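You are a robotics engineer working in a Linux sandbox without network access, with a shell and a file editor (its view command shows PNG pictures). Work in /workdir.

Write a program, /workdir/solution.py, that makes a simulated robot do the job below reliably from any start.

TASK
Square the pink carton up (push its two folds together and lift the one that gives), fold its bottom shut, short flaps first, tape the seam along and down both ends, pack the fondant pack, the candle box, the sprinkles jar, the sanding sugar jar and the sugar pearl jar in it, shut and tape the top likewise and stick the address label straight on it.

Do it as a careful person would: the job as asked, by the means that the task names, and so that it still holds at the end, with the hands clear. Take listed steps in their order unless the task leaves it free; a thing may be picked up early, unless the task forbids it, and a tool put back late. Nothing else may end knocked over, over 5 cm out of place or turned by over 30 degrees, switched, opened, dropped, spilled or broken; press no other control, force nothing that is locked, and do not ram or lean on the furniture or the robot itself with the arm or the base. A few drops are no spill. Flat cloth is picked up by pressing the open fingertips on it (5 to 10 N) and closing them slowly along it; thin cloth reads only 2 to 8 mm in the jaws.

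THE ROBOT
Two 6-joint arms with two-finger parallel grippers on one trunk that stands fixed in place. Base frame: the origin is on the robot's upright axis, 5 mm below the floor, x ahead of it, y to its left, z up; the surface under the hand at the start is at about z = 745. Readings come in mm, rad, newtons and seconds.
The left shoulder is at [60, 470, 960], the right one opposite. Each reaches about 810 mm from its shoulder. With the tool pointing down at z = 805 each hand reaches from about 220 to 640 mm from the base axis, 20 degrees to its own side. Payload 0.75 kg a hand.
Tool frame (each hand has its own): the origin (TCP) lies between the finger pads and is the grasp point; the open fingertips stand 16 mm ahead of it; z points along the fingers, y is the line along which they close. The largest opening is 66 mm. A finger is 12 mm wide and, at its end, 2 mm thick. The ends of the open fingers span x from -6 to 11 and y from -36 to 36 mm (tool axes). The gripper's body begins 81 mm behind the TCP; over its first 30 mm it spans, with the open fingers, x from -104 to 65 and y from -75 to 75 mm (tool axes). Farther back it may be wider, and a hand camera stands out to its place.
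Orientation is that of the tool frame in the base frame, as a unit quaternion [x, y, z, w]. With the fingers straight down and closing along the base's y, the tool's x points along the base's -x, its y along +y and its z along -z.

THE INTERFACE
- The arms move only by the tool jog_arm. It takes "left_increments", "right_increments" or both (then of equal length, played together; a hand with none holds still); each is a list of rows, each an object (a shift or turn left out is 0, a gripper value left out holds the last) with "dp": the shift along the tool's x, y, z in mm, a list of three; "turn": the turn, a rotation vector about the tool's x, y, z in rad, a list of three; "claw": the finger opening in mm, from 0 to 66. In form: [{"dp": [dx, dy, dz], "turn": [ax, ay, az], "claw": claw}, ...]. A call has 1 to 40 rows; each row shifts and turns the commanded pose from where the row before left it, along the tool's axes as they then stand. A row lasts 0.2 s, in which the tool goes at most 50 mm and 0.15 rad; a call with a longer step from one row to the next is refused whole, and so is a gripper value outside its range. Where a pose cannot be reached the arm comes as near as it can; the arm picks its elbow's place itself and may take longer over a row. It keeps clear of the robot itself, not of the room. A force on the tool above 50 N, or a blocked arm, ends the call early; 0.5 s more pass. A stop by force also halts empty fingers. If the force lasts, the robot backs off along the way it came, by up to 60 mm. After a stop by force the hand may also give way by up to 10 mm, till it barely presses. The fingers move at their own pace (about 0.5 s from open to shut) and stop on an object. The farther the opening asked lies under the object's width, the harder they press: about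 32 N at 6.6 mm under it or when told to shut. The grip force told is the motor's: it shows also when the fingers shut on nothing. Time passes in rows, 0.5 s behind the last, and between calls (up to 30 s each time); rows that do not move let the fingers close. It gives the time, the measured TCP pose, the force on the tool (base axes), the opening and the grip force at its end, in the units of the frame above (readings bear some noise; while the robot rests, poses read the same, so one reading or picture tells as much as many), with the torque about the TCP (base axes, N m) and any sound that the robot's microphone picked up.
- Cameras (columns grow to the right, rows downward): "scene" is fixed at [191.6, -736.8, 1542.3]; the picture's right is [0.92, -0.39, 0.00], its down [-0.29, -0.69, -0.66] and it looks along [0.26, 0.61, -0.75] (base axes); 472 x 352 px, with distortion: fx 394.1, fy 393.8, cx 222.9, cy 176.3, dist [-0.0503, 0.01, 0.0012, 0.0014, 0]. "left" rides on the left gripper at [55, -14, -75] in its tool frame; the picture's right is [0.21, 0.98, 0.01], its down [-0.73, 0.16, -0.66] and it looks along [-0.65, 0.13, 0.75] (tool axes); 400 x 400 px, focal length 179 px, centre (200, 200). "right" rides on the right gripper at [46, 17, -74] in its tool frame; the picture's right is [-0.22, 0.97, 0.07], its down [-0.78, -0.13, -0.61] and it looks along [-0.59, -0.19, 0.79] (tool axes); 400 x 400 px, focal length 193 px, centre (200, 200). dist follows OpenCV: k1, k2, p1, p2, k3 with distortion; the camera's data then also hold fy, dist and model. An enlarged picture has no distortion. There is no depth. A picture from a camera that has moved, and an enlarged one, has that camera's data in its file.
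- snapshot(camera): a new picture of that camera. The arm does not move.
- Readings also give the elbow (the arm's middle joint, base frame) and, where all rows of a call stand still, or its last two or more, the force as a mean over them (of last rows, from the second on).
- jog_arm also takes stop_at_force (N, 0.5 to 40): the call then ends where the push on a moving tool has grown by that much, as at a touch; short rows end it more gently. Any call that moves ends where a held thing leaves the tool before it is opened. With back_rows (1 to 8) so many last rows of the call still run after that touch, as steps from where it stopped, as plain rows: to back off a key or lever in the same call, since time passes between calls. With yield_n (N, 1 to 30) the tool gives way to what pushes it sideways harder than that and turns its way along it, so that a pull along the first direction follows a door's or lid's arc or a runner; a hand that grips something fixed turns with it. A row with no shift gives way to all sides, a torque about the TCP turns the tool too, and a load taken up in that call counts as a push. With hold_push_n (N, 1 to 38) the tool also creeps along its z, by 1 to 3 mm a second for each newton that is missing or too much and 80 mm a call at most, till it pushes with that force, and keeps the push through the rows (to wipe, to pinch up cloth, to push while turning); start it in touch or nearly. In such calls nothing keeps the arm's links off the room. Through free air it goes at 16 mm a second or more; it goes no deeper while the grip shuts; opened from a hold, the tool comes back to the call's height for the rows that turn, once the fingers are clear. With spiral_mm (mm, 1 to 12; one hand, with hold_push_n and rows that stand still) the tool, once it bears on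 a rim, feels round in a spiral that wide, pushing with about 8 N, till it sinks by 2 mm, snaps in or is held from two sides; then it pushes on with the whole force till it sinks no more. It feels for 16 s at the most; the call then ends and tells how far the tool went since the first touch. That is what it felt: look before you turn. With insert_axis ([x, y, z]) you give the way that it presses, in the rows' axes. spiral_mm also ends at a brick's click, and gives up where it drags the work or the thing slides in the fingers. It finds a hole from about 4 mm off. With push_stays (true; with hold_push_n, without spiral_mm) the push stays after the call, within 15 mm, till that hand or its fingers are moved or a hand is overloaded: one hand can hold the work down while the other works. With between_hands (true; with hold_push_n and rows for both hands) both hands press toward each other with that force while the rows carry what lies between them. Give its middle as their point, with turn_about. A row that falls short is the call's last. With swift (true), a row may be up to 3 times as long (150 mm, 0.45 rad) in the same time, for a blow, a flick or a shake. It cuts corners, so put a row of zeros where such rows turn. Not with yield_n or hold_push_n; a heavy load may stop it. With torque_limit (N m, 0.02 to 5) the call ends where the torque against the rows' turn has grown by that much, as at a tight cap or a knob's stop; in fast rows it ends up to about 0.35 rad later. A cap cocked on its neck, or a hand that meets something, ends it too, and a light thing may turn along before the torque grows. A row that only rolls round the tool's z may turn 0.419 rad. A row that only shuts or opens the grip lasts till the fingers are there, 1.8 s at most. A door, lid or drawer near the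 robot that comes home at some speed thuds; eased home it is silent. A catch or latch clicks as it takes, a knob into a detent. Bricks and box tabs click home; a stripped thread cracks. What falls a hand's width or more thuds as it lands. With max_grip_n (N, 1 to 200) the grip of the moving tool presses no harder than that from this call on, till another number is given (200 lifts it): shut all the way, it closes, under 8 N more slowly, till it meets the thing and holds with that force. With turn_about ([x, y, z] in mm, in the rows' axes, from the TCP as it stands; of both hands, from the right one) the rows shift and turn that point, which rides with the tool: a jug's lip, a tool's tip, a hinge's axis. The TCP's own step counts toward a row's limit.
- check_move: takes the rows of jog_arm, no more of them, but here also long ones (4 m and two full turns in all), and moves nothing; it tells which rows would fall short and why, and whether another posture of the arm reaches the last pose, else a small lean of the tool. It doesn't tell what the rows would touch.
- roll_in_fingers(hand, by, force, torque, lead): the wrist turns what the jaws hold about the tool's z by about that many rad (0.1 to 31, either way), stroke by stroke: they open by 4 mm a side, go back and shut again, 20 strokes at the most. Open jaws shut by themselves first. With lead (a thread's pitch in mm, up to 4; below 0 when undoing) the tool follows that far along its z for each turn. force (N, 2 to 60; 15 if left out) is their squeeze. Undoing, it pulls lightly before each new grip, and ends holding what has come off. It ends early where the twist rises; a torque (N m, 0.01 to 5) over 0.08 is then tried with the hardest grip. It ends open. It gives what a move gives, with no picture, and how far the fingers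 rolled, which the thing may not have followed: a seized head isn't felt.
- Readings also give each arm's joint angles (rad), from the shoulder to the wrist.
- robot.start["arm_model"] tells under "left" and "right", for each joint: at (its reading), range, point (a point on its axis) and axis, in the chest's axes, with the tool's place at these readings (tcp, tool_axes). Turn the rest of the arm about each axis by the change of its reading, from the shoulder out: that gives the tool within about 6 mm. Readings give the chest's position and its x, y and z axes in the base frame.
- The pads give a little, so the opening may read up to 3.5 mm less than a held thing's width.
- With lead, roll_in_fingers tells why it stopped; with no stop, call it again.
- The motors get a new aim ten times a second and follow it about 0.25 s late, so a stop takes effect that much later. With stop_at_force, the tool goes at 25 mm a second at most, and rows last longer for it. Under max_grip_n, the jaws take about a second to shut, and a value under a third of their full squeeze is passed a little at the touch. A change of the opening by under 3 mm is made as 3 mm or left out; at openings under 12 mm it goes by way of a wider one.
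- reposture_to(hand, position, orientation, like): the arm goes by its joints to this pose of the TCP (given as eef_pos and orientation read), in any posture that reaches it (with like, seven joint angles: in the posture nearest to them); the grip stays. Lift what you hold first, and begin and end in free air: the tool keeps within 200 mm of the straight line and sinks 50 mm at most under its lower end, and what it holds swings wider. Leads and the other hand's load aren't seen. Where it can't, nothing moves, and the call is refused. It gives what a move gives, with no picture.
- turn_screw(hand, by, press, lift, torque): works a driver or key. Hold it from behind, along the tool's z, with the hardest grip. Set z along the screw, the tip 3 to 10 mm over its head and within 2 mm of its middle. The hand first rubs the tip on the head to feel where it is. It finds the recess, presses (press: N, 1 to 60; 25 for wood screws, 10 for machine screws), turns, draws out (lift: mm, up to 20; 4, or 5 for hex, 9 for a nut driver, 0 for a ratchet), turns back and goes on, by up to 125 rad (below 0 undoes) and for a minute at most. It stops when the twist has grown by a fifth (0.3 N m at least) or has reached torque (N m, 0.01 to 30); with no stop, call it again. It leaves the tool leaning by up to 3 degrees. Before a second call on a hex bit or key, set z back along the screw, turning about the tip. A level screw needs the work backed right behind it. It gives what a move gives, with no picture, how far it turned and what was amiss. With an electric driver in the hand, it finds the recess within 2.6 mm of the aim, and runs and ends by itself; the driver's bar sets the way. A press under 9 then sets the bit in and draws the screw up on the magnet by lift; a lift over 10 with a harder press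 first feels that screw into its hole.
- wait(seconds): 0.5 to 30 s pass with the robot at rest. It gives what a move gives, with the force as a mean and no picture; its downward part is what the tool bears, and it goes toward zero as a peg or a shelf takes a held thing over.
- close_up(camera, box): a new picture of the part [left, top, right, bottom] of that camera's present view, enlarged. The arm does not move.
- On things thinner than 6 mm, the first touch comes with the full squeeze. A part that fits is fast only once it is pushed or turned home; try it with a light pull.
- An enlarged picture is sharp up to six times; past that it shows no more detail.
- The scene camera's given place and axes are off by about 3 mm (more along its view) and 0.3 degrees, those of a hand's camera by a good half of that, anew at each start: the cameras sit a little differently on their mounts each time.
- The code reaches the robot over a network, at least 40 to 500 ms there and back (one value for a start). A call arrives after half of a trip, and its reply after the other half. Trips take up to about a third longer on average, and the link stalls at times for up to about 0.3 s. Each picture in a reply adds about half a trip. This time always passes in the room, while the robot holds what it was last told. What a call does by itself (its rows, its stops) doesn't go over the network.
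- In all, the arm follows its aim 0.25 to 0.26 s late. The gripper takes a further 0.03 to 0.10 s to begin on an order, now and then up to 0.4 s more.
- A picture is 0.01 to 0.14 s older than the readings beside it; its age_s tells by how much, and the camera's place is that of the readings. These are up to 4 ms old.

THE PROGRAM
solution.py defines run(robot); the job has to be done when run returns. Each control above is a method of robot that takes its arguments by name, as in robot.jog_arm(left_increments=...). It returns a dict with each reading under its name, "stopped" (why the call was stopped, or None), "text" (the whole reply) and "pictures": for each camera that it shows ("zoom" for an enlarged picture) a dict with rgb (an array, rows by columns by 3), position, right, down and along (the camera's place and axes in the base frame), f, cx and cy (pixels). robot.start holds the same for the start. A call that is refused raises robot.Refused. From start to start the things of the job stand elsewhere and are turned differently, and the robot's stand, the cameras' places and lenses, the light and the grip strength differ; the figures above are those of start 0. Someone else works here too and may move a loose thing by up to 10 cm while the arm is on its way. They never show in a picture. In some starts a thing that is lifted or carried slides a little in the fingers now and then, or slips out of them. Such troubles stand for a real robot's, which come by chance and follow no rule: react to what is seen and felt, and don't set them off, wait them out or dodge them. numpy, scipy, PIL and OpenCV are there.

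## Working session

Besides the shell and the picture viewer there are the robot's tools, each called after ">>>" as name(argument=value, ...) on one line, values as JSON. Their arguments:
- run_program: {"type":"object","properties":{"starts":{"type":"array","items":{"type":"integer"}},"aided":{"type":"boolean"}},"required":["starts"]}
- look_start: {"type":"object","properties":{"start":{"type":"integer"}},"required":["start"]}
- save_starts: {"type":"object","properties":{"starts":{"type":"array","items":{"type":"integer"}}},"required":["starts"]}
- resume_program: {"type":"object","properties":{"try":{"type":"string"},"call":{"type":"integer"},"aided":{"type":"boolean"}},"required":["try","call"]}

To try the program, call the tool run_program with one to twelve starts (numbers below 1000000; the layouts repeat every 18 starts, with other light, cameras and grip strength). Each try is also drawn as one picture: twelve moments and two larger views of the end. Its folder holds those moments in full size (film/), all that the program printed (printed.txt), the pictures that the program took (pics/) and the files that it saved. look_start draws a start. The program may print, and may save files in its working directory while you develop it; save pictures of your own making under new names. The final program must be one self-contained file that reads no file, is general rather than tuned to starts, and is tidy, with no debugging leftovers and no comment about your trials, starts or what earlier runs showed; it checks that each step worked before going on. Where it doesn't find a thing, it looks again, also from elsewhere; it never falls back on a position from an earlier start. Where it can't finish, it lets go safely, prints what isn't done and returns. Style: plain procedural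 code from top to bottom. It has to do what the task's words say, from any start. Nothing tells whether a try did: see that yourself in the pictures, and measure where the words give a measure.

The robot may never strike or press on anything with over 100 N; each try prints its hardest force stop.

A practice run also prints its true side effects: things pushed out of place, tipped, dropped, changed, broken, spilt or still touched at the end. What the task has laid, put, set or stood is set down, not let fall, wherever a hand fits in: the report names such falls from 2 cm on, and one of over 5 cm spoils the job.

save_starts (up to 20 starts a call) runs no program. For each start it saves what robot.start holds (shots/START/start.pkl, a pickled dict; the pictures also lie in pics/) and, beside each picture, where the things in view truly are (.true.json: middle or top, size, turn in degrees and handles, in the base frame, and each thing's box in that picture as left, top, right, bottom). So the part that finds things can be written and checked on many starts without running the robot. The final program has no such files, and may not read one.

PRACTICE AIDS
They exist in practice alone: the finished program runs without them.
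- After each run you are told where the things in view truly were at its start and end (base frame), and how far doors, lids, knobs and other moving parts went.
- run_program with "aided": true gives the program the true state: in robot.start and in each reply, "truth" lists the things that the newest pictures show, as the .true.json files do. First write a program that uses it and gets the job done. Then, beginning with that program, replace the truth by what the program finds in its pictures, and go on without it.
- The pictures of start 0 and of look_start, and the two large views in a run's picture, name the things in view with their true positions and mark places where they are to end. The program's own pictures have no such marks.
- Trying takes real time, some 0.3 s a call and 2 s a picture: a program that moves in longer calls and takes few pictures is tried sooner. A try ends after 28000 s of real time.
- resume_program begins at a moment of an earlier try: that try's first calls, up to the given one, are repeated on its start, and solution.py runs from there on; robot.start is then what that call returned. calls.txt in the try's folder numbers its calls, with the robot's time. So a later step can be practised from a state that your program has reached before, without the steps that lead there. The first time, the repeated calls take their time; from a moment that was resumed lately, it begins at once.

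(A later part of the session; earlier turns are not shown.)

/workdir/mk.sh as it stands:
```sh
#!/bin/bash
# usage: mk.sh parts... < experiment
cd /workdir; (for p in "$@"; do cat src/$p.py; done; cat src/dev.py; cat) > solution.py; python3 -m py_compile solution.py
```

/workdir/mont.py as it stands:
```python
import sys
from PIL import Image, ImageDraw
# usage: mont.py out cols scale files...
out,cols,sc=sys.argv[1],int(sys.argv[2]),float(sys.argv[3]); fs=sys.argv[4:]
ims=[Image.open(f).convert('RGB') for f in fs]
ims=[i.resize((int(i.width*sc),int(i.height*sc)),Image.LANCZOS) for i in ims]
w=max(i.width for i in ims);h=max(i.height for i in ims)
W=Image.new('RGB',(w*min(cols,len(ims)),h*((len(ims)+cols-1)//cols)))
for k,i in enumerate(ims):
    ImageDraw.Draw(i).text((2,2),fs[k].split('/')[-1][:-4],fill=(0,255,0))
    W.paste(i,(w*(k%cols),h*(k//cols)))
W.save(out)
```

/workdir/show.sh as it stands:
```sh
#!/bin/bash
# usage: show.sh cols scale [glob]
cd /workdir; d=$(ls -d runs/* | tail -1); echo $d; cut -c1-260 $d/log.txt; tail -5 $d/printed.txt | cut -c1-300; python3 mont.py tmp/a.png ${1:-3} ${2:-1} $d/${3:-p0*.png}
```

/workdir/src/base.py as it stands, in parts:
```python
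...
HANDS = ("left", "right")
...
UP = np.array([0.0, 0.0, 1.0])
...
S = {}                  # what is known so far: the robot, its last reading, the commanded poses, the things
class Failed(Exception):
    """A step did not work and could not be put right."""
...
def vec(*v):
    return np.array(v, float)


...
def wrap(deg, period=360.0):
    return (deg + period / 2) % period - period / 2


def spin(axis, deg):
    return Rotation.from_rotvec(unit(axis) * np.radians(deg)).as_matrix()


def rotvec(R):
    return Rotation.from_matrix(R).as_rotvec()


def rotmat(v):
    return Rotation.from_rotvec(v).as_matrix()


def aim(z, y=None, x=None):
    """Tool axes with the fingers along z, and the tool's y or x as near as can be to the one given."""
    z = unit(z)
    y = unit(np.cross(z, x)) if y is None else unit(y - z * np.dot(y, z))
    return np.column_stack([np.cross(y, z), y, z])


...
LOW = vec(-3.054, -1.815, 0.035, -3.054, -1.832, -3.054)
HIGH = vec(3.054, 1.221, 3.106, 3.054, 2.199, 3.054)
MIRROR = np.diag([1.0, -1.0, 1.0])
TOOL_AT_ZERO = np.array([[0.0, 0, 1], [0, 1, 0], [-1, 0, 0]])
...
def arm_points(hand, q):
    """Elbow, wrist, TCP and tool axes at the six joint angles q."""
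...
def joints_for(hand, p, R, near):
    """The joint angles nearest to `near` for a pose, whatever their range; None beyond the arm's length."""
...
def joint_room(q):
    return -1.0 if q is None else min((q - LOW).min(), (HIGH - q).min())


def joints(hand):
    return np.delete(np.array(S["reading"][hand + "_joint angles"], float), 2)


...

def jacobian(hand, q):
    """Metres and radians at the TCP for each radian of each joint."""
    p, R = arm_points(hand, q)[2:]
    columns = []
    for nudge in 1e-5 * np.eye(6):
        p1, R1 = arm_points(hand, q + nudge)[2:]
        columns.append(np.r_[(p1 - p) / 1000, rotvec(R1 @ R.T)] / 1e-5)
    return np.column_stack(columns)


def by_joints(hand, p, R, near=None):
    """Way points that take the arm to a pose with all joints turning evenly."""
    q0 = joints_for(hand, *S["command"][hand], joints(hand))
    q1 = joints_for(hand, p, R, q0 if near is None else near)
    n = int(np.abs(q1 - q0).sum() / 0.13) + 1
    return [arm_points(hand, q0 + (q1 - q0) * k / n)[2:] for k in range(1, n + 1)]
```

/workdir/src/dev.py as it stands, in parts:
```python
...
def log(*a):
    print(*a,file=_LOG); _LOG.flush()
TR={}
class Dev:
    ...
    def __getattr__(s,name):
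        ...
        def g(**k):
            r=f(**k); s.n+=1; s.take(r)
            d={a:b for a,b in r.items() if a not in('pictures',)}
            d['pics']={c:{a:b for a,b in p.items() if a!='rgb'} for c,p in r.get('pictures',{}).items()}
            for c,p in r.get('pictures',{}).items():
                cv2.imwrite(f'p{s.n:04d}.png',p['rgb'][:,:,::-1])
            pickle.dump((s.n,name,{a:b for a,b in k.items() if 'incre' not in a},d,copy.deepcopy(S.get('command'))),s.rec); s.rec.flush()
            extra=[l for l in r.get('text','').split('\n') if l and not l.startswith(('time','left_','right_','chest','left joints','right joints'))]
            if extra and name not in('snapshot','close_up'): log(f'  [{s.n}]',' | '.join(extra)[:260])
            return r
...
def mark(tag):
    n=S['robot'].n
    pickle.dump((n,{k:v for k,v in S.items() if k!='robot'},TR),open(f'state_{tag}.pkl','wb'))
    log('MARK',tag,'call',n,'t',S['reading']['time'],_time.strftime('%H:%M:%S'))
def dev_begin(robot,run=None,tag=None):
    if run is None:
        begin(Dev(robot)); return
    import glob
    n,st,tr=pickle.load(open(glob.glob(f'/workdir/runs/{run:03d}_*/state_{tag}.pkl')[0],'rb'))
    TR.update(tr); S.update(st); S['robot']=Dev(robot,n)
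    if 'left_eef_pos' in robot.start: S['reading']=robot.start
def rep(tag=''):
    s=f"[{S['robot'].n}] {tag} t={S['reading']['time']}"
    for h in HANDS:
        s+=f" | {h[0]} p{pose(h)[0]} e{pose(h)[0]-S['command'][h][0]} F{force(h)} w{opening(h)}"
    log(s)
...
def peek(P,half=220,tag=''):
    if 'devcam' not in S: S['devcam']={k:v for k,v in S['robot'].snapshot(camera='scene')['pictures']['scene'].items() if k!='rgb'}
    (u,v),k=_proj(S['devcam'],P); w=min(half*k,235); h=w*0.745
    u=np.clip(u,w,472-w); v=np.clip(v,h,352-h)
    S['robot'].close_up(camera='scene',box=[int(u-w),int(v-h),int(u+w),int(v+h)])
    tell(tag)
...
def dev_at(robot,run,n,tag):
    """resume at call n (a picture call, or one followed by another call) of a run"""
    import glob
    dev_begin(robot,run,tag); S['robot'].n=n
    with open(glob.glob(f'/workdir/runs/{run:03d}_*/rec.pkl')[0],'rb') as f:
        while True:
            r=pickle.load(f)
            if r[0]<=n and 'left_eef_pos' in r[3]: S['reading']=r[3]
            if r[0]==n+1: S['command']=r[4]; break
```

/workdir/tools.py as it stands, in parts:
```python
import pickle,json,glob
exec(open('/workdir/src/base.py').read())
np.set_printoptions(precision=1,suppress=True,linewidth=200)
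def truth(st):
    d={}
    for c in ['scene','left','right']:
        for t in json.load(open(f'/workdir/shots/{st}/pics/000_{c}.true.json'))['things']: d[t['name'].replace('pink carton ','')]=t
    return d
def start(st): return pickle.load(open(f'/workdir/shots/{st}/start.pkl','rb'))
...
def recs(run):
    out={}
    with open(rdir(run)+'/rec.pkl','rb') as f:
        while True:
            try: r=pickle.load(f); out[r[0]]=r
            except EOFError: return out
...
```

```bash
cd /workdir && cp src/base.py src/base_old.py && python3 - <<'E'
s=open('src/base.py').read()
i=s.index("def joints(hand):")
s=s[:i]+'''def jacobian(hand, q):
    """Metres and radians at the TCP for each radian of each joint."""
    p, R = arm_points(hand, q)[2:]
    columns = []
    for nudge in 1e-5 * np.eye(6):
        p1, R1 = arm_points(hand, q + nudge)[2:]
        columns.append(np.r_[(p1 - p) / 1000, rotvec(R1 @ R.T)] / 1e-5)
    return np.column_stack(columns)


def read_pose(hand):
    r = S["reading"]
    return np.array(r[hand + "_eef_pos"], float), Rotation.from_quat(r[hand + "_orientation"]).as_matrix()


def joints(hand):
    """The true joint angles: those read, put right by the offsets found in the calibration."""
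    q = np.delete(np.array(S["reading"][hand + "_joint angles"], float), 2)
    finer = joints_for(hand, *read_pose(hand), q)
    return (q if finer is None or np.abs(finer - q).max() > 0.03 else finer) + S["offset"][hand]


def pose(hand):
    return arm_points(hand, joints(hand))[2:]


def force(hand):
    return np.array(S["reading"][hand + "_wrist_force"], float)


def moment(hand):
    return np.array(S["reading"][hand + "_moment"], float)


def opening(hand):
    return S["reading"][hand + "_gripper_width"]


def aimed(hand):
    return arm_points(hand, S["aim"][hand])[2:]


def way(p=None, R=None, claw=None, push=None, q=None):
    """A way point: reached along a line, or with all joints turning evenly if they are given.

    `push` is the force that the hand is to press with there, with or without a torque about the TCP."""
    return dict(p=p, R=R, claw=claw, push=None if push is None else np.r_[push, 0, 0, 0][:6], q=q)


def leg(hand, q0, point, speed, turn, rows=None):
    """The joint angles from q0 to a way point, one row apart."""
    p0, R0 = arm_points(hand, q0)[2:]
    if point["q"] is not None:
        change = point["q"] - q0
        rates = [jacobian(hand, q0 + t * change) @ change for t in np.linspace(0, 1, 5)]
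        need = max(max(np.linalg.norm(r[:3]) * 5000 / speed, np.linalg.norm(r[3:]) / turn) for r in rates)
        rows = rows or int(max(need, np.abs(change).max() / 0.2)) + 1
        return [q0 + change * k / rows for k in range(1, rows + 1)]
    shift = np.zeros(3) if point["p"] is None else point["p"] - p0
    twist = np.zeros(3) if point["R"] is None else rotvec(R0.T @ point["R"])
    rows = rows or int(max(np.linalg.norm(shift) * 5 / speed, np.linalg.norm(twist) / turn)) + 1
    out = [q0]
    for k in range(1, rows + 1):
        out.append(joints_for(hand, p0 + shift * k / rows, R0 @ rotmat(twist * k / rows), out[-1]))
        if joint_room(out[-1]) < 0:
            raise Failed(f"the {hand} arm does not reach {np.round(p0 + shift * k / rows)}")
    return out[1:]


def plan_rows(paths, speed, turn):
    """For each hand its rows, as (joint angles, lead of the motors, opening), the hands in time with each other."""
    plan = {hand: [(S["aim"][hand], S["lead"][hand], None)] for hand in paths}
    for i in range(max(len(path) for path in paths.values())):
        points = {hand: path[min(i, len(path) - 1)] for hand, path in paths.items()}
        leads, rows = {}, 1
        for hand, point in points.items():
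            trial = leg(hand, plan[hand][-1][0], point, speed, turn)
            J = jacobian(hand, trial[-1])
            leads[hand] = S["trim"][hand] + (0 if point["push"] is None else J.T @ point["push"] / STIFFNESS)
            extra = J @ (leads[hand] - plan[hand][-1][1])
            rows = max(rows, len(trial) + int(max(np.linalg.norm(extra[:3]) / 0.012, np.linalg.norm(extra[3:]) / 0.025)))
        for hand, point in points.items():
            q0, lead, _ = plan[hand][-1]
            plan[hand] += [(q, lead + (leads[hand] - lead) * (k + 1) / rows, point["claw"])
                           for k, q in enumerate(leg(hand, q0, point, speed, turn, rows))]
    return {hand: rows[1:] for hand, rows in plan.items()}


def move(left=None, right=None, speed=150, turn=0.12, **options):
    """Take the hands through way points. Gives why the move was stopped, or None."""
    paths = {hand: [path] if isinstance(path, dict) else path for hand, path in zip(HANDS, (left, right)) if path}
    plan = plan_rows(paths, speed, turn)
    for first in range(0, len(next(iter(plan.values()))), 40):
        part = {hand: rows[first:first + 40] for hand, rows in plan.items()}
        orders, passed = {}, {}
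        for hand, rows in part.items():
            passed[hand] = [S["command"][hand]] + [
                arm_points(hand, np.clip(q + lead - S["offset"][hand], LOW + 0.01, HIGH - 0.01))[2:] for q, lead, _ in rows]
            orders[hand + "_increments"] = [
                {"dp": (R0.T @ (p1 - p0)).tolist(), "turn": rotvec(R0.T @ R1).tolist(),
                 **({} if row[2] is None else {"claw": float(row[2])})}
                for (p0, R0), (p1, R1), row in zip(passed[hand], passed[hand][1:], rows)]
        S["reading"] = S["robot"].jog_arm(**orders, **options)
        stopped = S["reading"]["stopped"] or ("out of reach" if "out of reach" in S["reading"]["text"] else None)
        for hand, rows in part.items():
            if stopped:
                take_stock(hand, passed[hand] if "row's line" in stopped else None)
            else:
                S["command"][hand], S["aim"][hand], S["lead"][hand] = passed[hand][-1], *rows[-1][:2]
        if stopped:
            return stopped
    return None


def take_stock(hand, line=None):
    """Note where a stop has left the commanded pose: on the rows' line as far as the tool got, or else at the tool."""
    p, R = read_pose(hand)
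    places = [] if line else [(p, R)]
    for (p0, R0), (p1, R1) in zip(line, line[1:]) if line else []:
        t = np.clip(np.dot(p - p0, p1 - p0) / max(np.dot(p1 - p0, p1 - p0), 1e-9), 0, 1)
        places.append((p0 + t * (p1 - p0), R0 @ rotmat(t * rotvec(R0.T @ R1))))
    S["command"][hand] = min(places, key=lambda place: np.linalg.norm(place[0] - p))
    q = joints_for(hand, *S["command"][hand], joints(hand) - S["offset"][hand])
    S["aim"][hand] = joints(hand) if q is None else q + S["offset"][hand]
    S["lead"][hand], S["trim"][hand] = np.zeros(6), np.zeros(6)


def posture(hand, p, R):
    """The joint angles for a pose that lie farthest within their ranges, with the wrist bent the usual way if it can be."""
    ways = [joints_for(hand, p, R, vec(0, 0, 1.5, roll, bend, 0)) for roll, bend in ((0, 1.5), (0, -1.5))]
    if ways[0] is None:
        raise Failed(f"the {hand} arm does not reach {np.round(p)}")
    other = ways[0] * vec(1, 1, 1, 1, -1, 1) + vec(0, 0, 0, np.pi, 0, np.pi)
    return max(ways[0], wrap(other, 2 * np.pi), key=lambda q: min(joint_room(q), 0.15) + 0.01 * (q[4] > 0))


def begin(robot):
    S.update(robot=robot, reading=robot.start, command={}, aim={}, lead={}, trim={},
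             offset={hand: np.zeros(6) for hand in HANDS})
    for hand in HANDS:
        take_stock(hand)
'''
s=s.replace("MIRROR = np.diag","STIFFNESS = vec(50, 230, 230, 65, 45, 10)       # of the joints, N m for each radian\nMIRROR = np.diag")
open('src/base.py','w').write(s)
d=open('src/dev.py').read()
d=d.replace("e{pose(h)[0]-S['command'][h][0]} F{force(h)}","e{pose(h)[0]-aimed(h)[0]} F{force(h).astype(int)} M{(10*moment(h)).round().astype(int)}").replace("p{pose(h)[0]}","p{pose(h)[0].astype(int)}")
d=d.replace("copy.deepcopy(S.get('command'))","copy.deepcopy({k:S.get(k) for k in('command','aim','lead','trim')})").replace("S['command']=r[4]; break","S.update(r[4]); break")
d=d.replace("def rep(tag=''):","def rep(tag='',hands=HANDS):").replace("    for h in HANDS:\n        s+=","    for h in ([hands] if isinstance(hands,str) else hands):\n        s+=")
d+='''
OFF6={'left':np.radians([-1,.8,-.7,2.4,.7,-3.7]),'right':np.radians([-1.5,1.4,-1.5,2.7,2.9,4.7])}
def adopt(off=OFF6):
    S['offset']=off; S['aim']={h:joints_for(h,*S['command'][h],joints(h))+off[h] for h in HANDS}; S['lead']={h:np.zeros(6) for h in HANDS}; S['trim']={h:np.zeros(6) for h in HANDS}
def true_carton():
    """origin = centre of the front wall's inner face; axes a,b,n; wall angle"""
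    n0=max(t['n'] for k,t in TR.items() if 'flap' in k or 'wall' in k); ts={k:t for k,t in TR.items() if t['n']==n0}
    th=next((t['now'] if k!='back wall' else 180-t['now'] for k,t in ts.items() if 'wall' in k),None)
    if th is None: th=TR['left wall']['now']
    d=vec(np.cos(np.radians(th)),0,np.sin(np.radians(th))); A=[];B=[]
    mid={'front':vec(0,0,0),'back':150*d,'left':vec(-110,0,0)+75*d,'right':vec(110,0,0)+75*d}; nn=vec(d[2],0,-d[0]); o={'front':-UP,'back':UP,'left':-nn,'right':nn}
    for k,t in ts.items():
        w=k.split()
        if w[-1]=='wall': A.append(mid[w[0]]+1.5*o[w[0]]); B.append(t['centre'])
        if k=='pink carton': A.append(-1.5*UP); B.append(t['centre'])
        if w[-1]=='flap': A.append(mid[w[0]]+1.5*o[w[0]]+vec(0,(1 if w[1]=='top' else -1)*(47 if w[0] in HANDS else 50.5),0)); B.append(t['pivot'])
    A=np.array(A);B=np.array(B); R=Rotation.align_vectors(B-B.mean(0),A-A.mean(0))[0].as_matrix()
    return B.mean(0)-R@A.mean(0),R,th
'''
open('src/dev.py','w').write(d)
E
./mk.sh base <<'E'
def run(robot):
    dev_begin(robot,7,'up'); adopt()
    a=S['a']; T=S['T']
    p,R=aimed('right'); move(right=[way(p+130*a),way(p+200*a+40*UP)],speed=60)
    p,R=aimed('left'); move(left=[way(p-30*a+40*UP),way(p-60*a+200*UP)])
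    peek(vec(430,-120,800),300)
    O,F,th=true_carton(); a,b,n=F.T; d=np.cos(np.radians(th))*a+np.sin(np.radians(th))*n; log(O,F,th)
    out=np.cross(b,d)
    G=O+110*a+70*d+1.5*out-b*(122-15)
    R=aim(b-d,y=np.cross(d,b)); q=posture('right',G,R); log(q,posture('right',G,R@spin(UP,180)))
    move(right=[way(vec(330,-330,960)),way(q=posture('right',G-70*R[:,2],R),claw=50)]); rep(); S['robot'].snapshot(camera='right')
    move(right=way(G,R),speed=60); rep(); S['robot'].snapshot(camera='right'); peek(vec(430,-120,800),300)
    move(right=way(claw=0)); rep(); mark('pinch')
    E=O+125.5*b; last=0
    for deg in (30,60,90):
        move(right=[way(E+spin(a,-t)@(G-E)-b*t*1.7+UP*t*0.1,spin(a,-t)@R) for t in np.arange(last+10,deg+1,10)],speed=80); last=deg
        rep(deg,'right'); log(S['aim']['right']); peek(vec(430,-120,850),300)
    mark('held')
E
```

```text
(no output)
```

>>> resume_program(try="007_start6", call=29, aided=true)

```text
start 6: the program crashed; ended at 66 s after 9 calls; force stops 0; side effects: none; picture: runs/018_start6/film.png
truly, at the start (base frame, mm): pink carton middle [432.0, -75.0, 740.0], turned -91.0 degrees; fondant pack middle [306.0, 216.0, 754.0], turned 5.0 degrees; pink carton inside top [387.0, -74.0, 817.0], turned -91.0 degrees; candle box middle [445.0, 245.0, 751.0], turned 86.0 degrees; sprinkles jar middle [333.0, 128.0, 772.0], turned -109.0 degrees; sanding sugar jar middle [458.0, 92.0, 772.0], turned 113.0 degrees; sugar pearl jar middle [368.0, 320.0, 772.0], turned 46.0 degrees; address label middle [582.0, 206.0, 813.0], turned -80.0 degrees; pink carton left bottom flap middle [348.0, -38.0, 747.0], turned to 0.0 degrees (shut 90.0, open 0.0); pink carton front bottom flap middle [343.0, -73.0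, 740.0], turned to 0.0 degrees (shut 90.0, open 0.0); pink carton back bottom flap middle [339.0, -223.0, 749.0], turned to 0.0 degrees (shut 90.0, open 0.0); pink carton left wall middle [433.0, -40.0, 747.0], turned to 2.0 degrees (shut 90.0, open 0.0); pink carton back wall middle [428.0, -225.0, 749.0], turned to 178.0 degrees (shut 90.0, open 0.0); pink carton left top flap middle [518.0, -42.0, 747.0], turned to 0.0 degrees (shut 90.0, open 0.0); pink carton front top flap middle [521.0, -78.0, 740.0], turned to 0.0 degrees (shut 90.0, open 0.0); label feeder middle [608.0, 210.0, 776.0], turned -80.0 degrees
truly, at the end (base frame, mm): pink carton middle [471.0, -14.0, 740.0], turned -91.0 degrees; fondant pack middle [306.0, 216.0, 754.0], turned 5.0 degrees; pink carton inside top [426.0, -14.0, 817.0], turned -91.0 degrees; candle box middle [445.0, 245.0, 751.0], turned 86.0 degrees; sprinkles jar middle [292.0, 340.0, 772.0], turned -108.0 degrees; sugar pearl jar middle [368.0, 320.0, 772.0], turned 46.0 degrees; address label middle [582.0, 206.0, 813.0], turned -80.0 degrees; pink carton right bottom flap middle [384.0, -175.0, 797.0], turned to 0.5 degrees (shut 90.0, open 0.0); pink carton back bottom flap middle [381.0, -113.0, 855.0], turned to 0.1 degrees (shut 90.0, open 0.0); pink carton right wall middle [469.0, -176.0, 797.0], turned to 48.1 degrees (shut 90.0, open 0.0); pink carton left wall middle [471.0, 47.0, 799.0], turned to 48.1 degrees (shut 90.0, open 0.0); pink carton left bottom flap middle [386.0, 48.0, 799.0], turned to 0.0 degrees (shut 90.0, open 0.0); pink carton back wall middle [470.0, -114.0, 856.0], turned to 131.9 degrees (shut 90.0, open 0.0); pink carton left top flap middle [556.0, 46.0, 799.0], turned to 0.0 degrees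 (shut 90.0, open 0.0); pink carton right top flap middle [554.0, -176.0, 796.0], turned to -0.0 degrees (shut 90.0, open 0.0); pink carton front bottom flap middle [382.0, -13.0, 740.0], turned to -0.0 degrees (shut 90.0, open 0.0)
truly, parts that move: pink carton left bottom flap turns from 90 (shut) to 0 (open) degrees: 0 at the start, 0 to 0 on the way, 0 at the end; pink carton front bottom flap turns from 90 (shut) to 0 (open) degrees: 0 at the start, 0 to 0 on the way, -0 at the end; pink carton back bottom flap turns from 90 (shut) to 0 (open) degrees: 0 at the start, 0 to 0.1 on the way, 0.1 at the end; pink carton left wall turns from 90 (shut) to 0 (open) degrees: 2 at the start, 2 to 106.2 on the way, 48.1 at the end; pink carton back wall turns from 90 (shut) to 0 (open) degrees: 178 at the start, 73.8 to 178 on the way, 131.9 at the end; pink carton left top flap turns from 90 (shut) to 0 (open) degrees: 0 at the start, 0 to 0 on the way, 0 at the end; pink carton front top flap turns from 90 (shut) to 0 (open) degrees: 0 at the start, 0 to 0 on the way, 0 at the end; pink carton right wall turns from 90 (shut) to 0 (open) degrees: 106.2 at the start, 47.9 to 106.2 on the way, 48.1 at the end
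Traceback (most recent call last):
  File "solution.py", line 355, in run
    move(right=[way(E+spin(a,-t)@(G-E)-b*t*1.7+UP*t*0.1,spin(a,-t)@R) for t in np.arange(last+10,deg+1,10)],speed=80); last=deg
    ~~~~^^^^^^^^^^^^^^^^^^^^^^^^^^^^^^^^^^^^^^^^^^^^^^^^^^^^^^^^^^^^^^^^^^^^^^^^^^^^^^^^^^^^^^^^^^^^^^^^^^^^^^^^^^^^^
  File "solution.py", line 204, in move
    plan = plan_rows(paths, speed, turn)
  File "solution.py", line 189, in plan_rows
    trial = leg(hand, plan[hand][-1][0], point, speed, turn)
  File "solution.py", line 178, in leg
    raise Failed(f"the {hand} arm does not reach {np.round(p0 + shift * k / rows)}")
<run_path>.Failed: the right arm does not reach [ 349. -233.  894.]
```

```bash
cd /workdir && ./show.sh 4 0.85
```

```text
runs/018_start6
[32]  TRUE bbf=0 rbf=-0 btf=0 ltf=0 rtf=-0 bw=132 lw=48 rw=48 carton:[442 -69 740] y-86 t0 inside:[398 -71 817] y-86 tNone
[442.  -68.4 742. ] [[ 0.1  1.  -0. ]
 [-1.   0.1 -0. ]
 [-0.   0.   1. ]] 47.9
[ 0.7  0.5  2.6  0.1 -1.   0.9] [ 0.7  0.5  2.6  0.1 -1.  -2.2]
[33]  t=62.0 | l p[434 115 945] e[ -6.1   4.8 -10.2] F[-1  0 -5] M[ 0 -1  0] w40.0 | r p[ 298 -266  839] e[-0.2  3.   9.8] F[2 2 4] M[-2  0  0] w49.8
[35]  t=64.2 | l p[434 115 945] e[ -6.    4.8 -10.2] F[ 0  0 -6] M[-1 -1  0] w40.0 | r p[ 342 -230  800] e[-3.4  3.   8.1] F[-4 -1  5] M[ 1 -2  0] w50.0
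[37]  TRUE bbf=0 lbf=0 rbf=0 ltf=0 rtf=-0 bw=132 lw=48 rw=48 carton:[471 -14 740] y-91 t0 inside:[426 -14 817] y-91 tNone
[38]  t=65.9 | l p[434 115 945] e[ -6.    4.8 -10.2] F[ 0  0 -6] M[ 0 -1  0] w40.0 | r p[ 342 -230  800] e[-3.1  2.7  7.4] F[-3 -1  5] M[-1  0  0] w0.0
MARK pinch call 38 t 65.9 11:36:03
  File "solution.py", line 189, in plan_rows
    trial = leg(hand, plan[hand][-1][0], point, speed, turn)
  File "solution.py", line 178, in leg
    raise Failed(f"the {hand} arm does not reach {np.round(p0 + shift * k / rows)}")
<run_path>.Failed: the right arm does not reach [ 349. -233.  894.]
```

View /workdir/tmp/a.png

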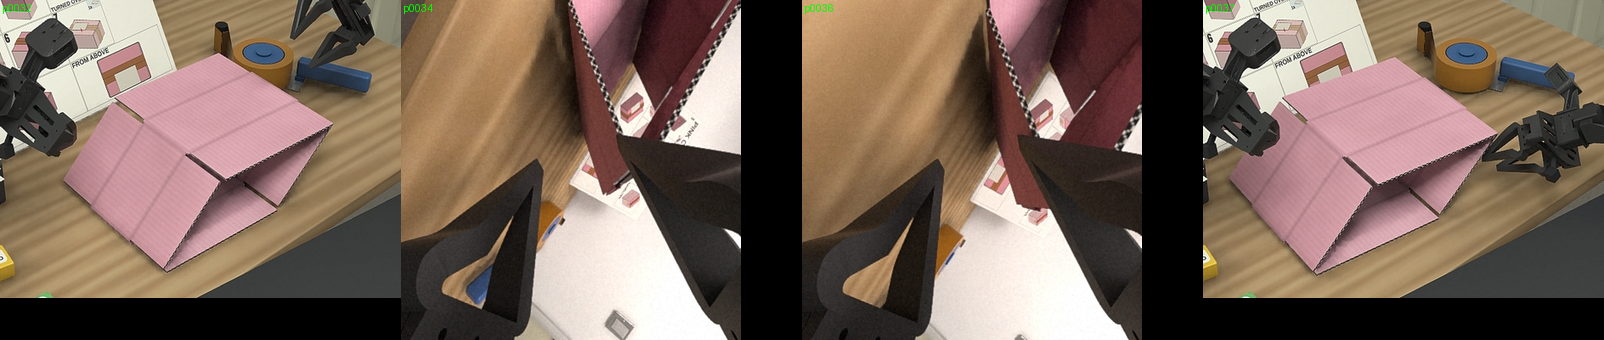

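```bash
cd /workdir && ./mk.sh base <<'E'
def run(robot):
    dev_at(robot,18,32,'pinch'); T=S['T']
    peek(vec(430,-120,800),300)
    O,F,th=true_carton(); a,b,n=F.T; d=np.cos(np.radians(th))*a+np.sin(np.radians(th))*n
    G=O+150*d-40*a+1.5*n-b*(125-8)
    R=aim(b,x=a); R0=spin(a,-20)@R
    move(right=[way(vec(330,-330,980)),way(q=posture('right',G-50*R0[:,2]+60*UP,R0),claw=50),way(G-50*R0[:,2])]); rep(); log(S['aim']['right'])
    move(right=way(G),speed=60); rep(); S['robot'].snapshot(camera='right')
    move(right=way(claw=0)); rep(); mark('pinch')
    E=O+125.5*b; last=0
    for deg in (30,60,90):
        move(right=[way(E+spin(a,-t)@(G-E)-b*t*2.4+UP*t*0.15,spin(a,-max(t,20))@R) for t in np.arange(last+10,deg+1,10)],speed=80); last=deg
        rep(deg,'right'); log(S['aim']['right']); peek(vec(430,-120,850),300)
    mark('held')
E
```

```text
(no output)
```

>>> resume_program(try="018_start6", call=3, aided=true)

```text
start 6: the program crashed; ended at 10 s after 2 calls; force stops 0; side effects: order sugar is still touched; picture: runs/019_start6/film.png
truly, at the start (base frame, mm): pink carton middle [432.0, -75.0, 740.0], turned -91.0 degrees; fondant pack middle [306.0, 216.0, 754.0], turned 5.0 degrees; pink carton inside top [387.0, -74.0, 817.0], turned -91.0 degrees; candle box middle [445.0, 245.0, 751.0], turned 86.0 degrees; sprinkles jar middle [333.0, 128.0, 772.0], turned -109.0 degrees; sanding sugar jar middle [458.0, 92.0, 772.0], turned 113.0 degrees; sugar pearl jar middle [368.0, 320.0, 772.0], turned 46.0 degrees; address label middle [582.0, 206.0, 813.0], turned -80.0 degrees; pink carton left bottom flap middle [348.0, -38.0, 747.0], turned to 0.0 degrees (shut 90.0, open 0.0); pink carton front bottom flap middle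 [343.0, -73.0, 740.0], turned to 0.0 degrees (shut 90.0, open 0.0); pink carton back bottom flap middle [339.0, -223.0, 749.0], turned to 0.0 degrees (shut 90.0, open 0.0); pink carton left wall middle [433.0, -40.0, 747.0], turned to 2.0 degrees (shut 90.0, open 0.0); pink carton back wall middle [428.0, -225.0, 749.0], turned to 178.0 degrees (shut 90.0, open 0.0); pink carton left top flap middle [518.0, -42.0, 747.0], turned to 0.0 degrees (shut 90.0, open 0.0); pink carton front top flap middle [521.0, -78.0, 740.0], turned to 0.0 degrees (shut 90.0, open 0.0); label feeder middle [608.0, 210.0, 776.0], turned -80.0 degrees
truly, at the end (base frame, mm): pink carton middle [432.0, -75.0, 740.0], turned -91.0 degrees; fondant pack middle [306.0, 216.0, 754.0], turned 5.0 degrees; pink carton inside top [387.0, -74.0, 817.0], turned -91.0 degrees; candle box middle [445.0, 245.0, 751.0], turned 86.0 degrees; sprinkles jar middle [333.0, 128.0, 772.0], turned -109.0 degrees; sanding sugar jar middle [461.0, 95.0, 772.0], turned 112.0 degrees; sugar pearl jar middle [368.0, 320.0, 772.0], turned 46.0 degrees; address label middle [582.0, 206.0, 813.0], turned -80.0 degrees; pink carton left wall middle [433.0, -40.0, 747.0], turned to 2.0 degrees (shut 90.0, open 0.0); pink carton left top flap middle [518.0, -42.0, 747.0], turned to 0.0 degrees (shut 90.0, open 0.0); pink carton left bottom flap middle [348.0, -38.0, 747.0], turned to 0.0 degrees (shut 90.0, open 0.0); pink carton front top flap middle [521.0, -78.0, 740.0], turned to 0.0 degrees (shut 90.0, open 0.0); label feeder middle [608.0, 210.0, 776.0], turned -80.0 degrees; pink carton front bottom flap middle [343.0, -73.0, 740.0], turned to 0.0 degrees (shut 90.0, open 0.0); pink carton back wall middle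 [428.0, -225.0, 749.0], turned to 178.0 degrees (shut 90.0, open 0.0); pink carton back top flap middle [517.0, -228.0, 749.0], turned to 0.0 degrees (shut 90.0, open 0.0)
truly, parts that move: pink carton left bottom flap turns from 90 (shut) to 0 (open) degrees: 0 at the start, 0 to 0 on the way, 0 at the end; pink carton front bottom flap turns from 90 (shut) to 0 (open) degrees: 0 at the start, 0 to 0 on the way, 0 at the end; pink carton back bottom flap turns from 90 (shut) to 0 (open) degrees: 0 at the start, 0 to 0 on the way, 0 at the end; pink carton left wall turns from 90 (shut) to 0 (open) degrees: 2 at the start, 2 to 2 on the way, 2 at the end; pink carton back wall turns from 90 (shut) to 0 (open) degrees: 178 at the start, 178 to 178 on the way, 178 at the end; pink carton left top flap turns from 90 (shut) to 0 (open) degrees: 0 at the start, 0 to 0 on the way, 0 at the end; pink carton front top flap turns from 90 (shut) to 0 (open) degrees: 0 at the start, 0 to 0 on the way, 0 at the end; pink carton back top flap turns from 90 (shut) to 0 (open) degrees: 0 at the start, 0 to 0 on the way, 0 at the end
Traceback (most recent call last):
  File "solution.py", line 347, in run
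    move(right=way(G),speed=60); rep(); S['robot'].snapshot(camera='right')
    ~~~~^^^^^^^^^^^^^^^^^^^^^^^
  File "solution.py", line 204, in move
    plan = plan_rows(paths, speed, turn)
  File "solution.py", line 189, in plan_rows
    trial = leg(hand, plan[hand][-1][0], point, speed, turn)
  File "solution.py", line 178, in leg
    raise Failed(f"the {hand} arm does not reach {np.round(p0 + shift * k / rows)}")
<run_path>.Failed: the right arm does not reach [ 136.  -97. 1035.]
```

```bash
cd /workdir && ./show.sh 4 0.85; cut -c1-100 runs/018_start6/calls.txt | tail -12
```

```text
runs/019_start6
[33]  TRUE fbf=0 lbf=0 btf=0 ftf=0 ltf=0 bw=178 lw=2 carton:[432 -75 740] y-91 t0 inside:[387 -74 817] y-91 tNone
  [34] right hand out of reach, approached as far as the arm can: row 12 (row 12: joint 5 at its end (1 is at the shoulder); short by 7.0 mm and 0.105 rad)
[34]  t=9.9 | l p[463  93 789] e[  22.9  -17.3 -166.2] F[-3  2  4] M[ 0 -1  1] w42.3 | r p[ 126  -97 1042] e[0. 0. 0.] F[-4 -8 -3] M[10 -4 -4] w50.0
[1.3 0.5 1.1 0.3 2.2 1.3]
  File "solution.py", line 189, in plan_rows
    trial = leg(hand, plan[hand][-1][0], point, speed, turn)
  File "solution.py", line 178, in leg
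    raise Failed(f"the {hand} arm does not reach {np.round(p0 + shift * k / rows)}")
<run_path>.Failed: the right arm does not reach [ 136.  -97. 1035.]
27 47.1 s close_up
28 49.0 s jog_arm
29 49.2 s close_up
30 53.6 s jog_arm
31 56.0 s jog_arm
32 56.1 s close_up
33 62.0 s jog_arm
34 62.1 s snapshot
35 64.2 s jog_arm
36 64.4 s snapshot
37 64.7 s close_up
38 65.9 s jog_arm
```

```bash
cd /workdir && cat > mk.sh <<'E'
#!/bin/bash
# usage: mk.sh parts... < experiment
cd /workdir; cat > tmp/exp.py; (for p in "$@"; do cat src/$p.py; done; cat src/dev.py tmp/exp.py; cat <<'F'

_run=run
def run(robot):
    import traceback
    try: _run(robot)
    except Exception as e:
        log('EXC',repr(e)[:300],[(f.name,f.lineno) for f in traceback.extract_tb(e.__traceback__)][1:],traceback.extract_tb(e.__traceback__)[1].line[:80])
F
) > solution.py; python3 -m py_compile solution.py
E
sed -n '/^def run/,$p' solution.py > tmp/e.py; ./mk.sh base < tmp/e.py
```

```text
(no output)
```

>>> resume_program(try="018_start6", call=32, aided=true)

```text
start 6: the program ran to its end; ended at 57 s after 1 calls; force stops 0; side effects: none; picture: runs/020_start6/film.png
truly, at the start (base frame, mm): pink carton middle [432.0, -75.0, 740.0], turned -91.0 degrees; fondant pack middle [306.0, 216.0, 754.0], turned 5.0 degrees; pink carton inside top [387.0, -74.0, 817.0], turned -91.0 degrees; candle box middle [445.0, 245.0, 751.0], turned 86.0 degrees; sprinkles jar middle [333.0, 128.0, 772.0], turned -109.0 degrees; sanding sugar jar middle [458.0, 92.0, 772.0], turned 113.0 degrees; sugar pearl jar middle [368.0, 320.0, 772.0], turned 46.0 degrees; address label middle [582.0, 206.0, 813.0], turned -80.0 degrees; pink carton left bottom flap middle [348.0, -38.0,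 747.0], turned to 0.0 degrees (shut 90.0, open 0.0); pink carton front bottom flap middle [343.0, -73.0, 740.0], turned to 0.0 degrees (shut 90.0, open 0.0); pink carton back bottom flap middle [339.0, -223.0, 749.0], turned to 0.0 degrees (shut 90.0, open 0.0); pink carton left wall middle [433.0, -40.0, 747.0], turned to 2.0 degrees (shut 90.0, open 0.0); pink carton back wall middle [428.0, -225.0, 749.0], turned to 178.0 degrees (shut 90.0, open 0.0); pink carton left top flap middle [518.0, -42.0, 747.0], turned to 0.0 degrees (shut 90.0, open 0.0); pink carton front top flap middle [521.0, -78.0, 740.0], turned to 0.0 degrees (shut 90.0, open 0.0); label feeder middle [608.0, 210.0, 776.0], turned -80.0 degrees
truly, at the end (base frame, mm): pink carton middle [442.0, -69.0, 740.0], turned -86.0 degrees; fondant pack middle [306.0, 216.0, 754.0], turned 5.0 degrees; pink carton inside top [398.0, -71.0, 817.0], turned -86.0 degrees; candle box middle [445.0, 245.0, 751.0], turned 86.0 degrees; sprinkles jar middle [292.0, 340.0, 772.0], turned -108.0 degrees; sanding sugar jar middle [462.0, 351.0, 772.0], turned 113.0 degrees; sugar pearl jar middle [368.0, 320.0, 772.0], turned 46.0 degrees; address label middle [582.0, 206.0, 813.0], turned -80.0 degrees; pink carton right wall middle [453.0, -230.0, 796.0], turned to 47.9 degrees (shut 90.0, open 0.0); pink carton back wall middle [449.0, -169.0, 855.0], turned to 132.1 degrees (shut 90.0, open 0.0); pink carton right bottom flap middle [368.0, -235.0, 796.0], turned to -0.0 degrees (shut 90.0, open 0.0); pink carton back bottom flap middle [360.0, -175.0, 855.0], turned to 0.1 degrees (shut 90.0, open 0.0); pink carton right top flap middle [538.0, -224.0, 796.0], turned to -0.0 degrees (shut 90.0, open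 0.0); pink carton left wall middle [438.0, -7.0, 799.0], turned to 47.9 degrees (shut 90.0, open 0.0); pink carton back top flap middle [537.0, -163.0, 855.0], turned to 0.1 degrees (shut 90.0, open 0.0); pink carton left top flap middle [523.0, -2.0, 799.0], turned to 0.0 degrees (shut 90.0, open 0.0)
truly, parts that move: pink carton left bottom flap turns from 90 (shut) to 0 (open) degrees: 0 at the start, 0 to 0 on the way, 0 at the end; pink carton front bottom flap turns from 90 (shut) to 0 (open) degrees: 0 at the start, 0 to 0 on the way, 0 at the end; pink carton back bottom flap turns from 90 (shut) to 0 (open) degrees: 0 at the start, 0 to 0.1 on the way, 0.1 at the end; pink carton left wall turns from 90 (shut) to 0 (open) degrees: 2 at the start, 2 to 106.2 on the way, 47.9 at the end; pink carton back wall turns from 90 (shut) to 0 (open) degrees: 178 at the start, 73.8 to 178 on the way, 132.1 at the end; pink carton left top flap turns from 90 (shut) to 0 (open) degrees: 0 at the start, 0 to 0 on the way, 0 at the end; pink carton front top flap turns from 90 (shut) to 0 (open) degrees: 0 at the start, 0 to 0 on the way, 0 at the end; pink carton right wall turns from 90 (shut) to 0 (open) degrees: 106.2 at the start, 47.9 to 106.2 on the way, 47.9 at the end
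```

```bash
cd /workdir && ./show.sh 4 0.85
```

```text
runs/020_start6
[33]  TRUE bbf=0 rbf=-0 btf=0 ltf=0 rtf=-0 bw=132 lw=48 rw=48 carton:[442 -69 740] y-86 t0 inside:[398 -71 817] y-86 tNone
EXC ValueError('Cannot align zero length primary vectors') [('run', 343), ('true_carton', 338), ('scipy.spatial.transform._rotation.Rotation.align_vectors', 3560)] O,F,th=true_carton(); a,b,n=F.T; d=np.cos(np.radians(th))*a+np.sin(np.radians(th
```

View /workdir/tmp/a.png

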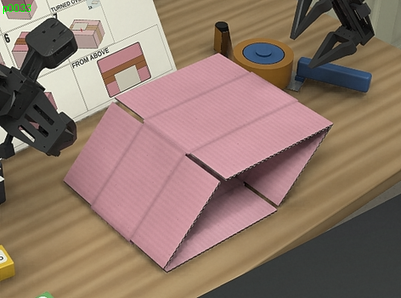

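```bash
cd /workdir && python3 - <<'E'
d=open('src/dev.py').read()
d=d.replace("    dev_begin(robot,run,tag); S['robot'].n=n\n","    dev_begin(robot,run,tag); S['robot'].n=n\n    for t in TR.values(): t['n']=min(t['n'],n-1)\n")
open('src/dev.py','w').write(d)
E
cat > dry.py <<'E'
"""dry.py run call : play solution.py on an ideal robot from that moment (truth frozen)"""
import sys,os,runpy,copy,shutil
sys.path.insert(0,'/workdir')
from tools import *
run,call=int(sys.argv[1]),int(sys.argv[2])
if call:
    R=recs(run); tr={}; pics={}
    rd=next((R[n][3] for n in sorted(R,key=lambda n:(n>call,abs(n-call))) if 'left_eef_pos' in R[n][3]))
    last=next((R[n][3] for n in sorted(R,key=lambda n:(n>call+1,abs(n-call))) if R[n][3].get('truth')),{})
else: rd=start(run); last={'truth':[dict(t) for t in truth(run).values()]}; rd['truth']=last['truth']
P=start(6)['pictures']
class Fake:
    class Refused(Exception): pass
    def __init__(s): s.start=copy.deepcopy(rd); s.r=copy.deepcopy(rd); s.r.pop('pictures',None); s.r.pop('truth',None)
    def jog_arm(s,**k):
        G=g['run'].__globals__; s.r=dict(s.r,stopped=None,text='')
        for h in HANDS:
            p,Rm=G['S']['command'][h]; q=np.delete(np.array(s.r[h+'_joint angles']),2)
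            for row in k.get(h+'_increments',[]):
                if np.linalg.norm(row['dp'])>50 or np.linalg.norm(row['turn'])>.15: raise s.Refused(str(row))
                p=p+Rm@row['dp']; Rm=Rm@rotmat(row['turn']); q=joints_for(h,p,Rm,q)
                if 'claw' in row: s.r[h+'_gripper_width']=row['claw']
            s.r[h+'_eef_pos']=p; s.r[h+'_orientation']=Rotation.from_matrix(Rm).as_quat(); s.r[h+'_joint angles']=np.insert(q,2,0)
        return s.r
    def wait(s,**k): return s.r
    def snapshot(s,camera,**k): return dict(pictures={camera:P[camera]},truth=copy.deepcopy(last.get('truth')))
    def close_up(s,camera,**k): return dict(pictures={'zoom':P[camera]},truth=copy.deepcopy(last.get('truth')))
shutil.rmtree('/tmp/dry',ignore_errors=True); os.makedirs('/tmp/dry'); os.chdir('/tmp/dry')
g=runpy.run_path('/workdir/solution.py'); g['run'](Fake())
L=open('log.txt').read().split('\n'); print('\n'.join(L if len(sys.argv)>3 else [l for l in L if l.startswith('EXC')]) or 'dry ok')
E
./mk.sh base < tmp/e.py; python3 dry.py 18 32 v | cut -c1-200
```

```text
[33]  TRUE bbf=0 rbf=-0 btf=0 ltf=0 rtf=-0 bw=132 lw=48 rw=48 carton:[442 -69 740] y-86 t0 inside:[398 -71 817] y-86 tNone
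[34]  t=56.0 | l p[440 110 955] e[ 0. -0.  0.] F[-1  0 -6] M[ 0 -1  0] w40.0 | r p[ 282 -139  871] e[0. 0. 0.] F[ 0  1 -7] M[ 0 -2 -1] w50.0
[ 1.5  0.4  2.2 -1.6  1.2  1.1]
[35]  t=56.0 | l p[440 110 955] e[ 0. -0.  0.] F[-1  0 -6] M[ 0 -1  0] w40.0 | r p[ 329 -136  854] e[0. 0. 0.] F[ 0  1 -7] M[ 0 -2 -1] w50.0
[37]  t=56.0 | l p[440 110 955] e[ 0. -0.  0.] F[-1  0 -6] M[ 0 -1  0] w40.0 | r p[ 329 -136  854] e[0. 0. 0.] F[ 0  1 -7] M[ 0 -2 -1] w0.0
MARK pinch call 37 t 56.0 11:38:06
[38] 30 t=56.0 | r p[ 346 -135  965] e[0. 0. 0.] F[ 0  1 -7] M[ 0 -2 -1] w0.0
[ 1.2  0.2  2.1 -1.3  1.   0.5]
[39]  TRUE bbf=0 rbf=-0 btf=0 ltf=0 rtf=-0 bw=132 lw=48 rw=48 carton:[442 -69 740] y-86 t0 inside:[398 -71 817] y-86 tNone
[40] 60 t=56.0 | r p[ 404 -132 1017] e[0. 0. 0.] F[ 0  1 -7] M[ 0 -2 -1] w0.0
[ 0.9  0.2  1.6 -0.4  1.1 -0.6]
[41]  TRUE bbf=0 rbf=-0 btf=0 ltf=0 rtf=-0 bw=132 lw=48 rw=48 carton:[442 -69 740] y-86 t0 inside:[398 -71 817] y-86 tNone
[42] 90 t=56.0 | r p[ 468 -127  997] e[0. 0. 0.] F[ 0  1 -7] M[ 0 -2 -1] w0.0
[ 0.7  0.7  0.7  0.   1.7 -0.9]
[43]  TRUE bbf=0 rbf=-0 btf=0 ltf=0 rtf=-0 bw=132 lw=48 rw=48 carton:[442 -69 740] y-86 t0 inside:[398 -71 817] y-86 tNone
MARK held call 43 t 56.0 11:38:06
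```

>>> resume_program(try="018_start6", call=32, aided=true)

```text
start 6: the program ran to its end; ended at 75 s after 11 calls; force stops 0; side effects: order carton back bottom is still touched; picture: runs/021_start6/film.png
truly, at the start (base frame, mm): pink carton middle [432.0, -75.0, 740.0], turned -91.0 degrees; fondant pack middle [306.0, 216.0, 754.0], turned 5.0 degrees; pink carton inside top [387.0, -74.0, 817.0], turned -91.0 degrees; candle box middle [445.0, 245.0, 751.0], turned 86.0 degrees; sprinkles jar middle [333.0, 128.0, 772.0], turned -109.0 degrees; sanding sugar jar middle [458.0, 92.0, 772.0], turned 113.0 degrees; sugar pearl jar middle [368.0, 320.0, 772.0], turned 46.0 degrees; address label middle [582.0, 206.0, 813.0], turned -80.0 degrees; pink carton left bottom flap middle [348.0, -38.0, 747.0], turned to 0.0 degrees (shut 90.0, open 0.0); pink carton front bottom flap middle [343.0, -73.0, 740.0], turned to 0.0 degrees (shut 90.0, open 0.0); pink carton back bottom flap middle [339.0, -223.0, 749.0], turned to 0.0 degrees (shut 90.0, open 0.0); pink carton left wall middle [433.0, -40.0, 747.0], turned to 2.0 degrees (shut 90.0, open 0.0); pink carton back wall middle [428.0, -225.0, 749.0], turned to 178.0 degrees (shut 90.0, open 0.0); pink carton left top flap middle [518.0, -42.0, 747.0], turned to 0.0 degrees (shut 90.0, open 0.0); pink carton front top flap middle [521.0, -78.0, 740.0], turned to 0.0 degrees (shut 90.0, open 0.0); label feeder middle [608.0, 210.0, 776.0], turned -80.0 degrees
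truly, at the end (base frame, mm): pink carton middle [336.0, -99.0, 881.0], turned -86.0 degrees; fondant pack middle [306.0, 216.0, 754.0], turned 5.0 degrees; pink carton inside top [411.0, -92.0, 927.0], turned -86.0 degrees; candle box middle [445.0, 245.0, 751.0], turned 86.0 degrees; sprinkles jar middle [292.0, 340.0, 772.0], turned -108.0 degrees; sugar pearl jar middle [368.0, 320.0, 772.0], turned 46.0 degrees; address label middle [582.0, 206.0, 813.0], turned -80.0 degrees; pink carton back bottom flap middle [467.0, -170.0, 976.0], turned to -1.6 degrees (shut 90.0, open 0.0); pink carton back wall middle [469.0, -174.0, 888.0], turned to 124.3 degrees (shut 90.0, open 0.0); pink carton right bottom flap middle [406.0, -244.0, 974.0], turned to -0.0 degrees (shut 90.0, open 0.0); pink carton left bottom flap middle [394.0, -22.0, 964.0], turned to 0.0 degrees (shut 90.0, open 0.0); pink carton front bottom flap middle [333.0, -95.0, 969.0], turned to -0.0 degrees (shut 90.0, open 0.0); pink carton left wall middle [396.0, -25.0, 879.0], turned to 55.7 degrees (shut 90.0, open 0.0); pink carton right wall middle [409.0, -248.0, 889.0], turned to 55.7 degrees (shut 90.0, open 0.0); pink carton left top flap middle [398.0, -29.0, 794.0], turned to -0.2 degrees (shut 90.0, open 0.0); pink carton back top flap middle [471.0, -178.0, 799.0], turned to 0.1 degrees (shut 90.0, open 0.0)
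truly, parts that move: pink carton left bottom flap turns from 90 (shut) to 0 (open) degrees: 0 at the start, 0 to 0 on the way, 0 at the end; pink carton front bottom flap turns from 90 (shut) to 0 (open) degrees: 0 at the start, 0 to 0 on the way, -0 at the end; pink carton back bottom flap turns from 90 (shut) to 0 (open) degrees: 0 at the start, -7.2 to 0.1 on the way, -1.6 at the end; pink carton left wall turns from 90 (shut) to 0 (open) degrees: 2 at the start, 2 to 106.2 on the way, 55.7 at the end; pink carton back wall turns from 90 (shut) to 0 (open) degrees: 178 at the start, 73.8 to 178 on the way, 124.3 at the end; pink carton left top flap turns from 90 (shut) to 0 (open) degrees: 0 at the start, -0.2 to 0 on the way, -0.2 at the end; pink carton front top flap turns from 90 (shut) to 0 (open) degrees: 0 at the start, 0 to 0 on the way, 0 at the end; pink carton right wall turns from 90 (shut) to 0 (open) degrees: 106.2 at the start, 38 to 106.2 on the way, 55.7 at the end
```

```bash
cd /workdir && ./show.sh 5 0.75
```

```text
runs/021_start6
[33]  TRUE bbf=0 rbf=-0 btf=0 ltf=0 rtf=-0 bw=132 lw=48 rw=48 carton:[442 -69 740] y-86 t0 inside:[398 -71 817] y-86 tNone
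[34]  t=64.6 | l p[434 115 945] e[ -6.1   4.7 -10.1] F[-1  0 -6] M[ 0 -1  0] w40.0 | r p[ 281 -141  882] e[-0.5 -1.4 10.8] F[ 0 -1  4] M[-1 -1 -2] w50.0
[ 1.5  0.4  2.2 -1.6  1.2  1.1]
[35]  t=66.3 | l p[434 115 945] e[ -6.1   4.7 -10.1] F[-1  0 -6] M[ 0 -1  0] w40.0 | r p[ 325 -136  861] e[-3.5 -0.3  6.9] F[-2 -5  3] M[-1 -1 -1] w50.0
[37]  t=68.0 | l p[434 115 945] e[ -6.1   4.7 -10.1] F[-1  0 -6] M[ 0 -1  1] w40.0 | r p[ 326 -136  860] e[-2.5 -0.2  5.9] F[-1 -3  1] M[ 0 -4 -1] w3.6
MARK pinch call 37 t 68.0 11:38:30
[38] 30 t=70.5 | r p[ 343 -140  963] e[-2.9 -4.4 -2.2] F[ 0  0 -6] M[ 1 -2 -1] w2.5
[ 1.2  0.2  2.1 -1.3  1.   0.5]
[39]  TRUE bbf=-2 fbf=-0 lbf=0 rbf=-0 ltf=-0 bw=128 lw=52 rw=52 carton:[392 -91 799] y-89 t29 inside:[390 -90 888] y-89 tNone
[40] 60 t=72.7 | r p[ 398 -135 1019] e[-5.3 -3.1  2.4] F[-6 -8 -4] M[1 0 0] w2.5
[ 0.9  0.2  1.6 -0.4  1.1 -0.6]
[41]  TRUE bbf=-2 fbf=-0 lbf=0 rbf=-0 ltf=-0 bw=124 lw=56 rw=56 carton:[ 351 -100  850] y-88 t59 inside:[393 -96 928] y-88 tNone
[42] 90 t=74.9 | r p[ 463 -129 1002] e[-4.3 -1.5  4.4] F[-12 -10  -6] M[ 0 -2 -2] w2.5
[ 0.7  0.7  0.7  0.   1.7 -0.9]
[43]  TRUE bbf=-2 fbf=-0 lbf=0 rbf=-0 ltf=-0 bw=124 lw=56 rw=56 carton:[336 -99 881] y-86 t89 inside:[411 -92 927] y-86 tNone
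MARK held call 43 t 74.9 11:38:40
```

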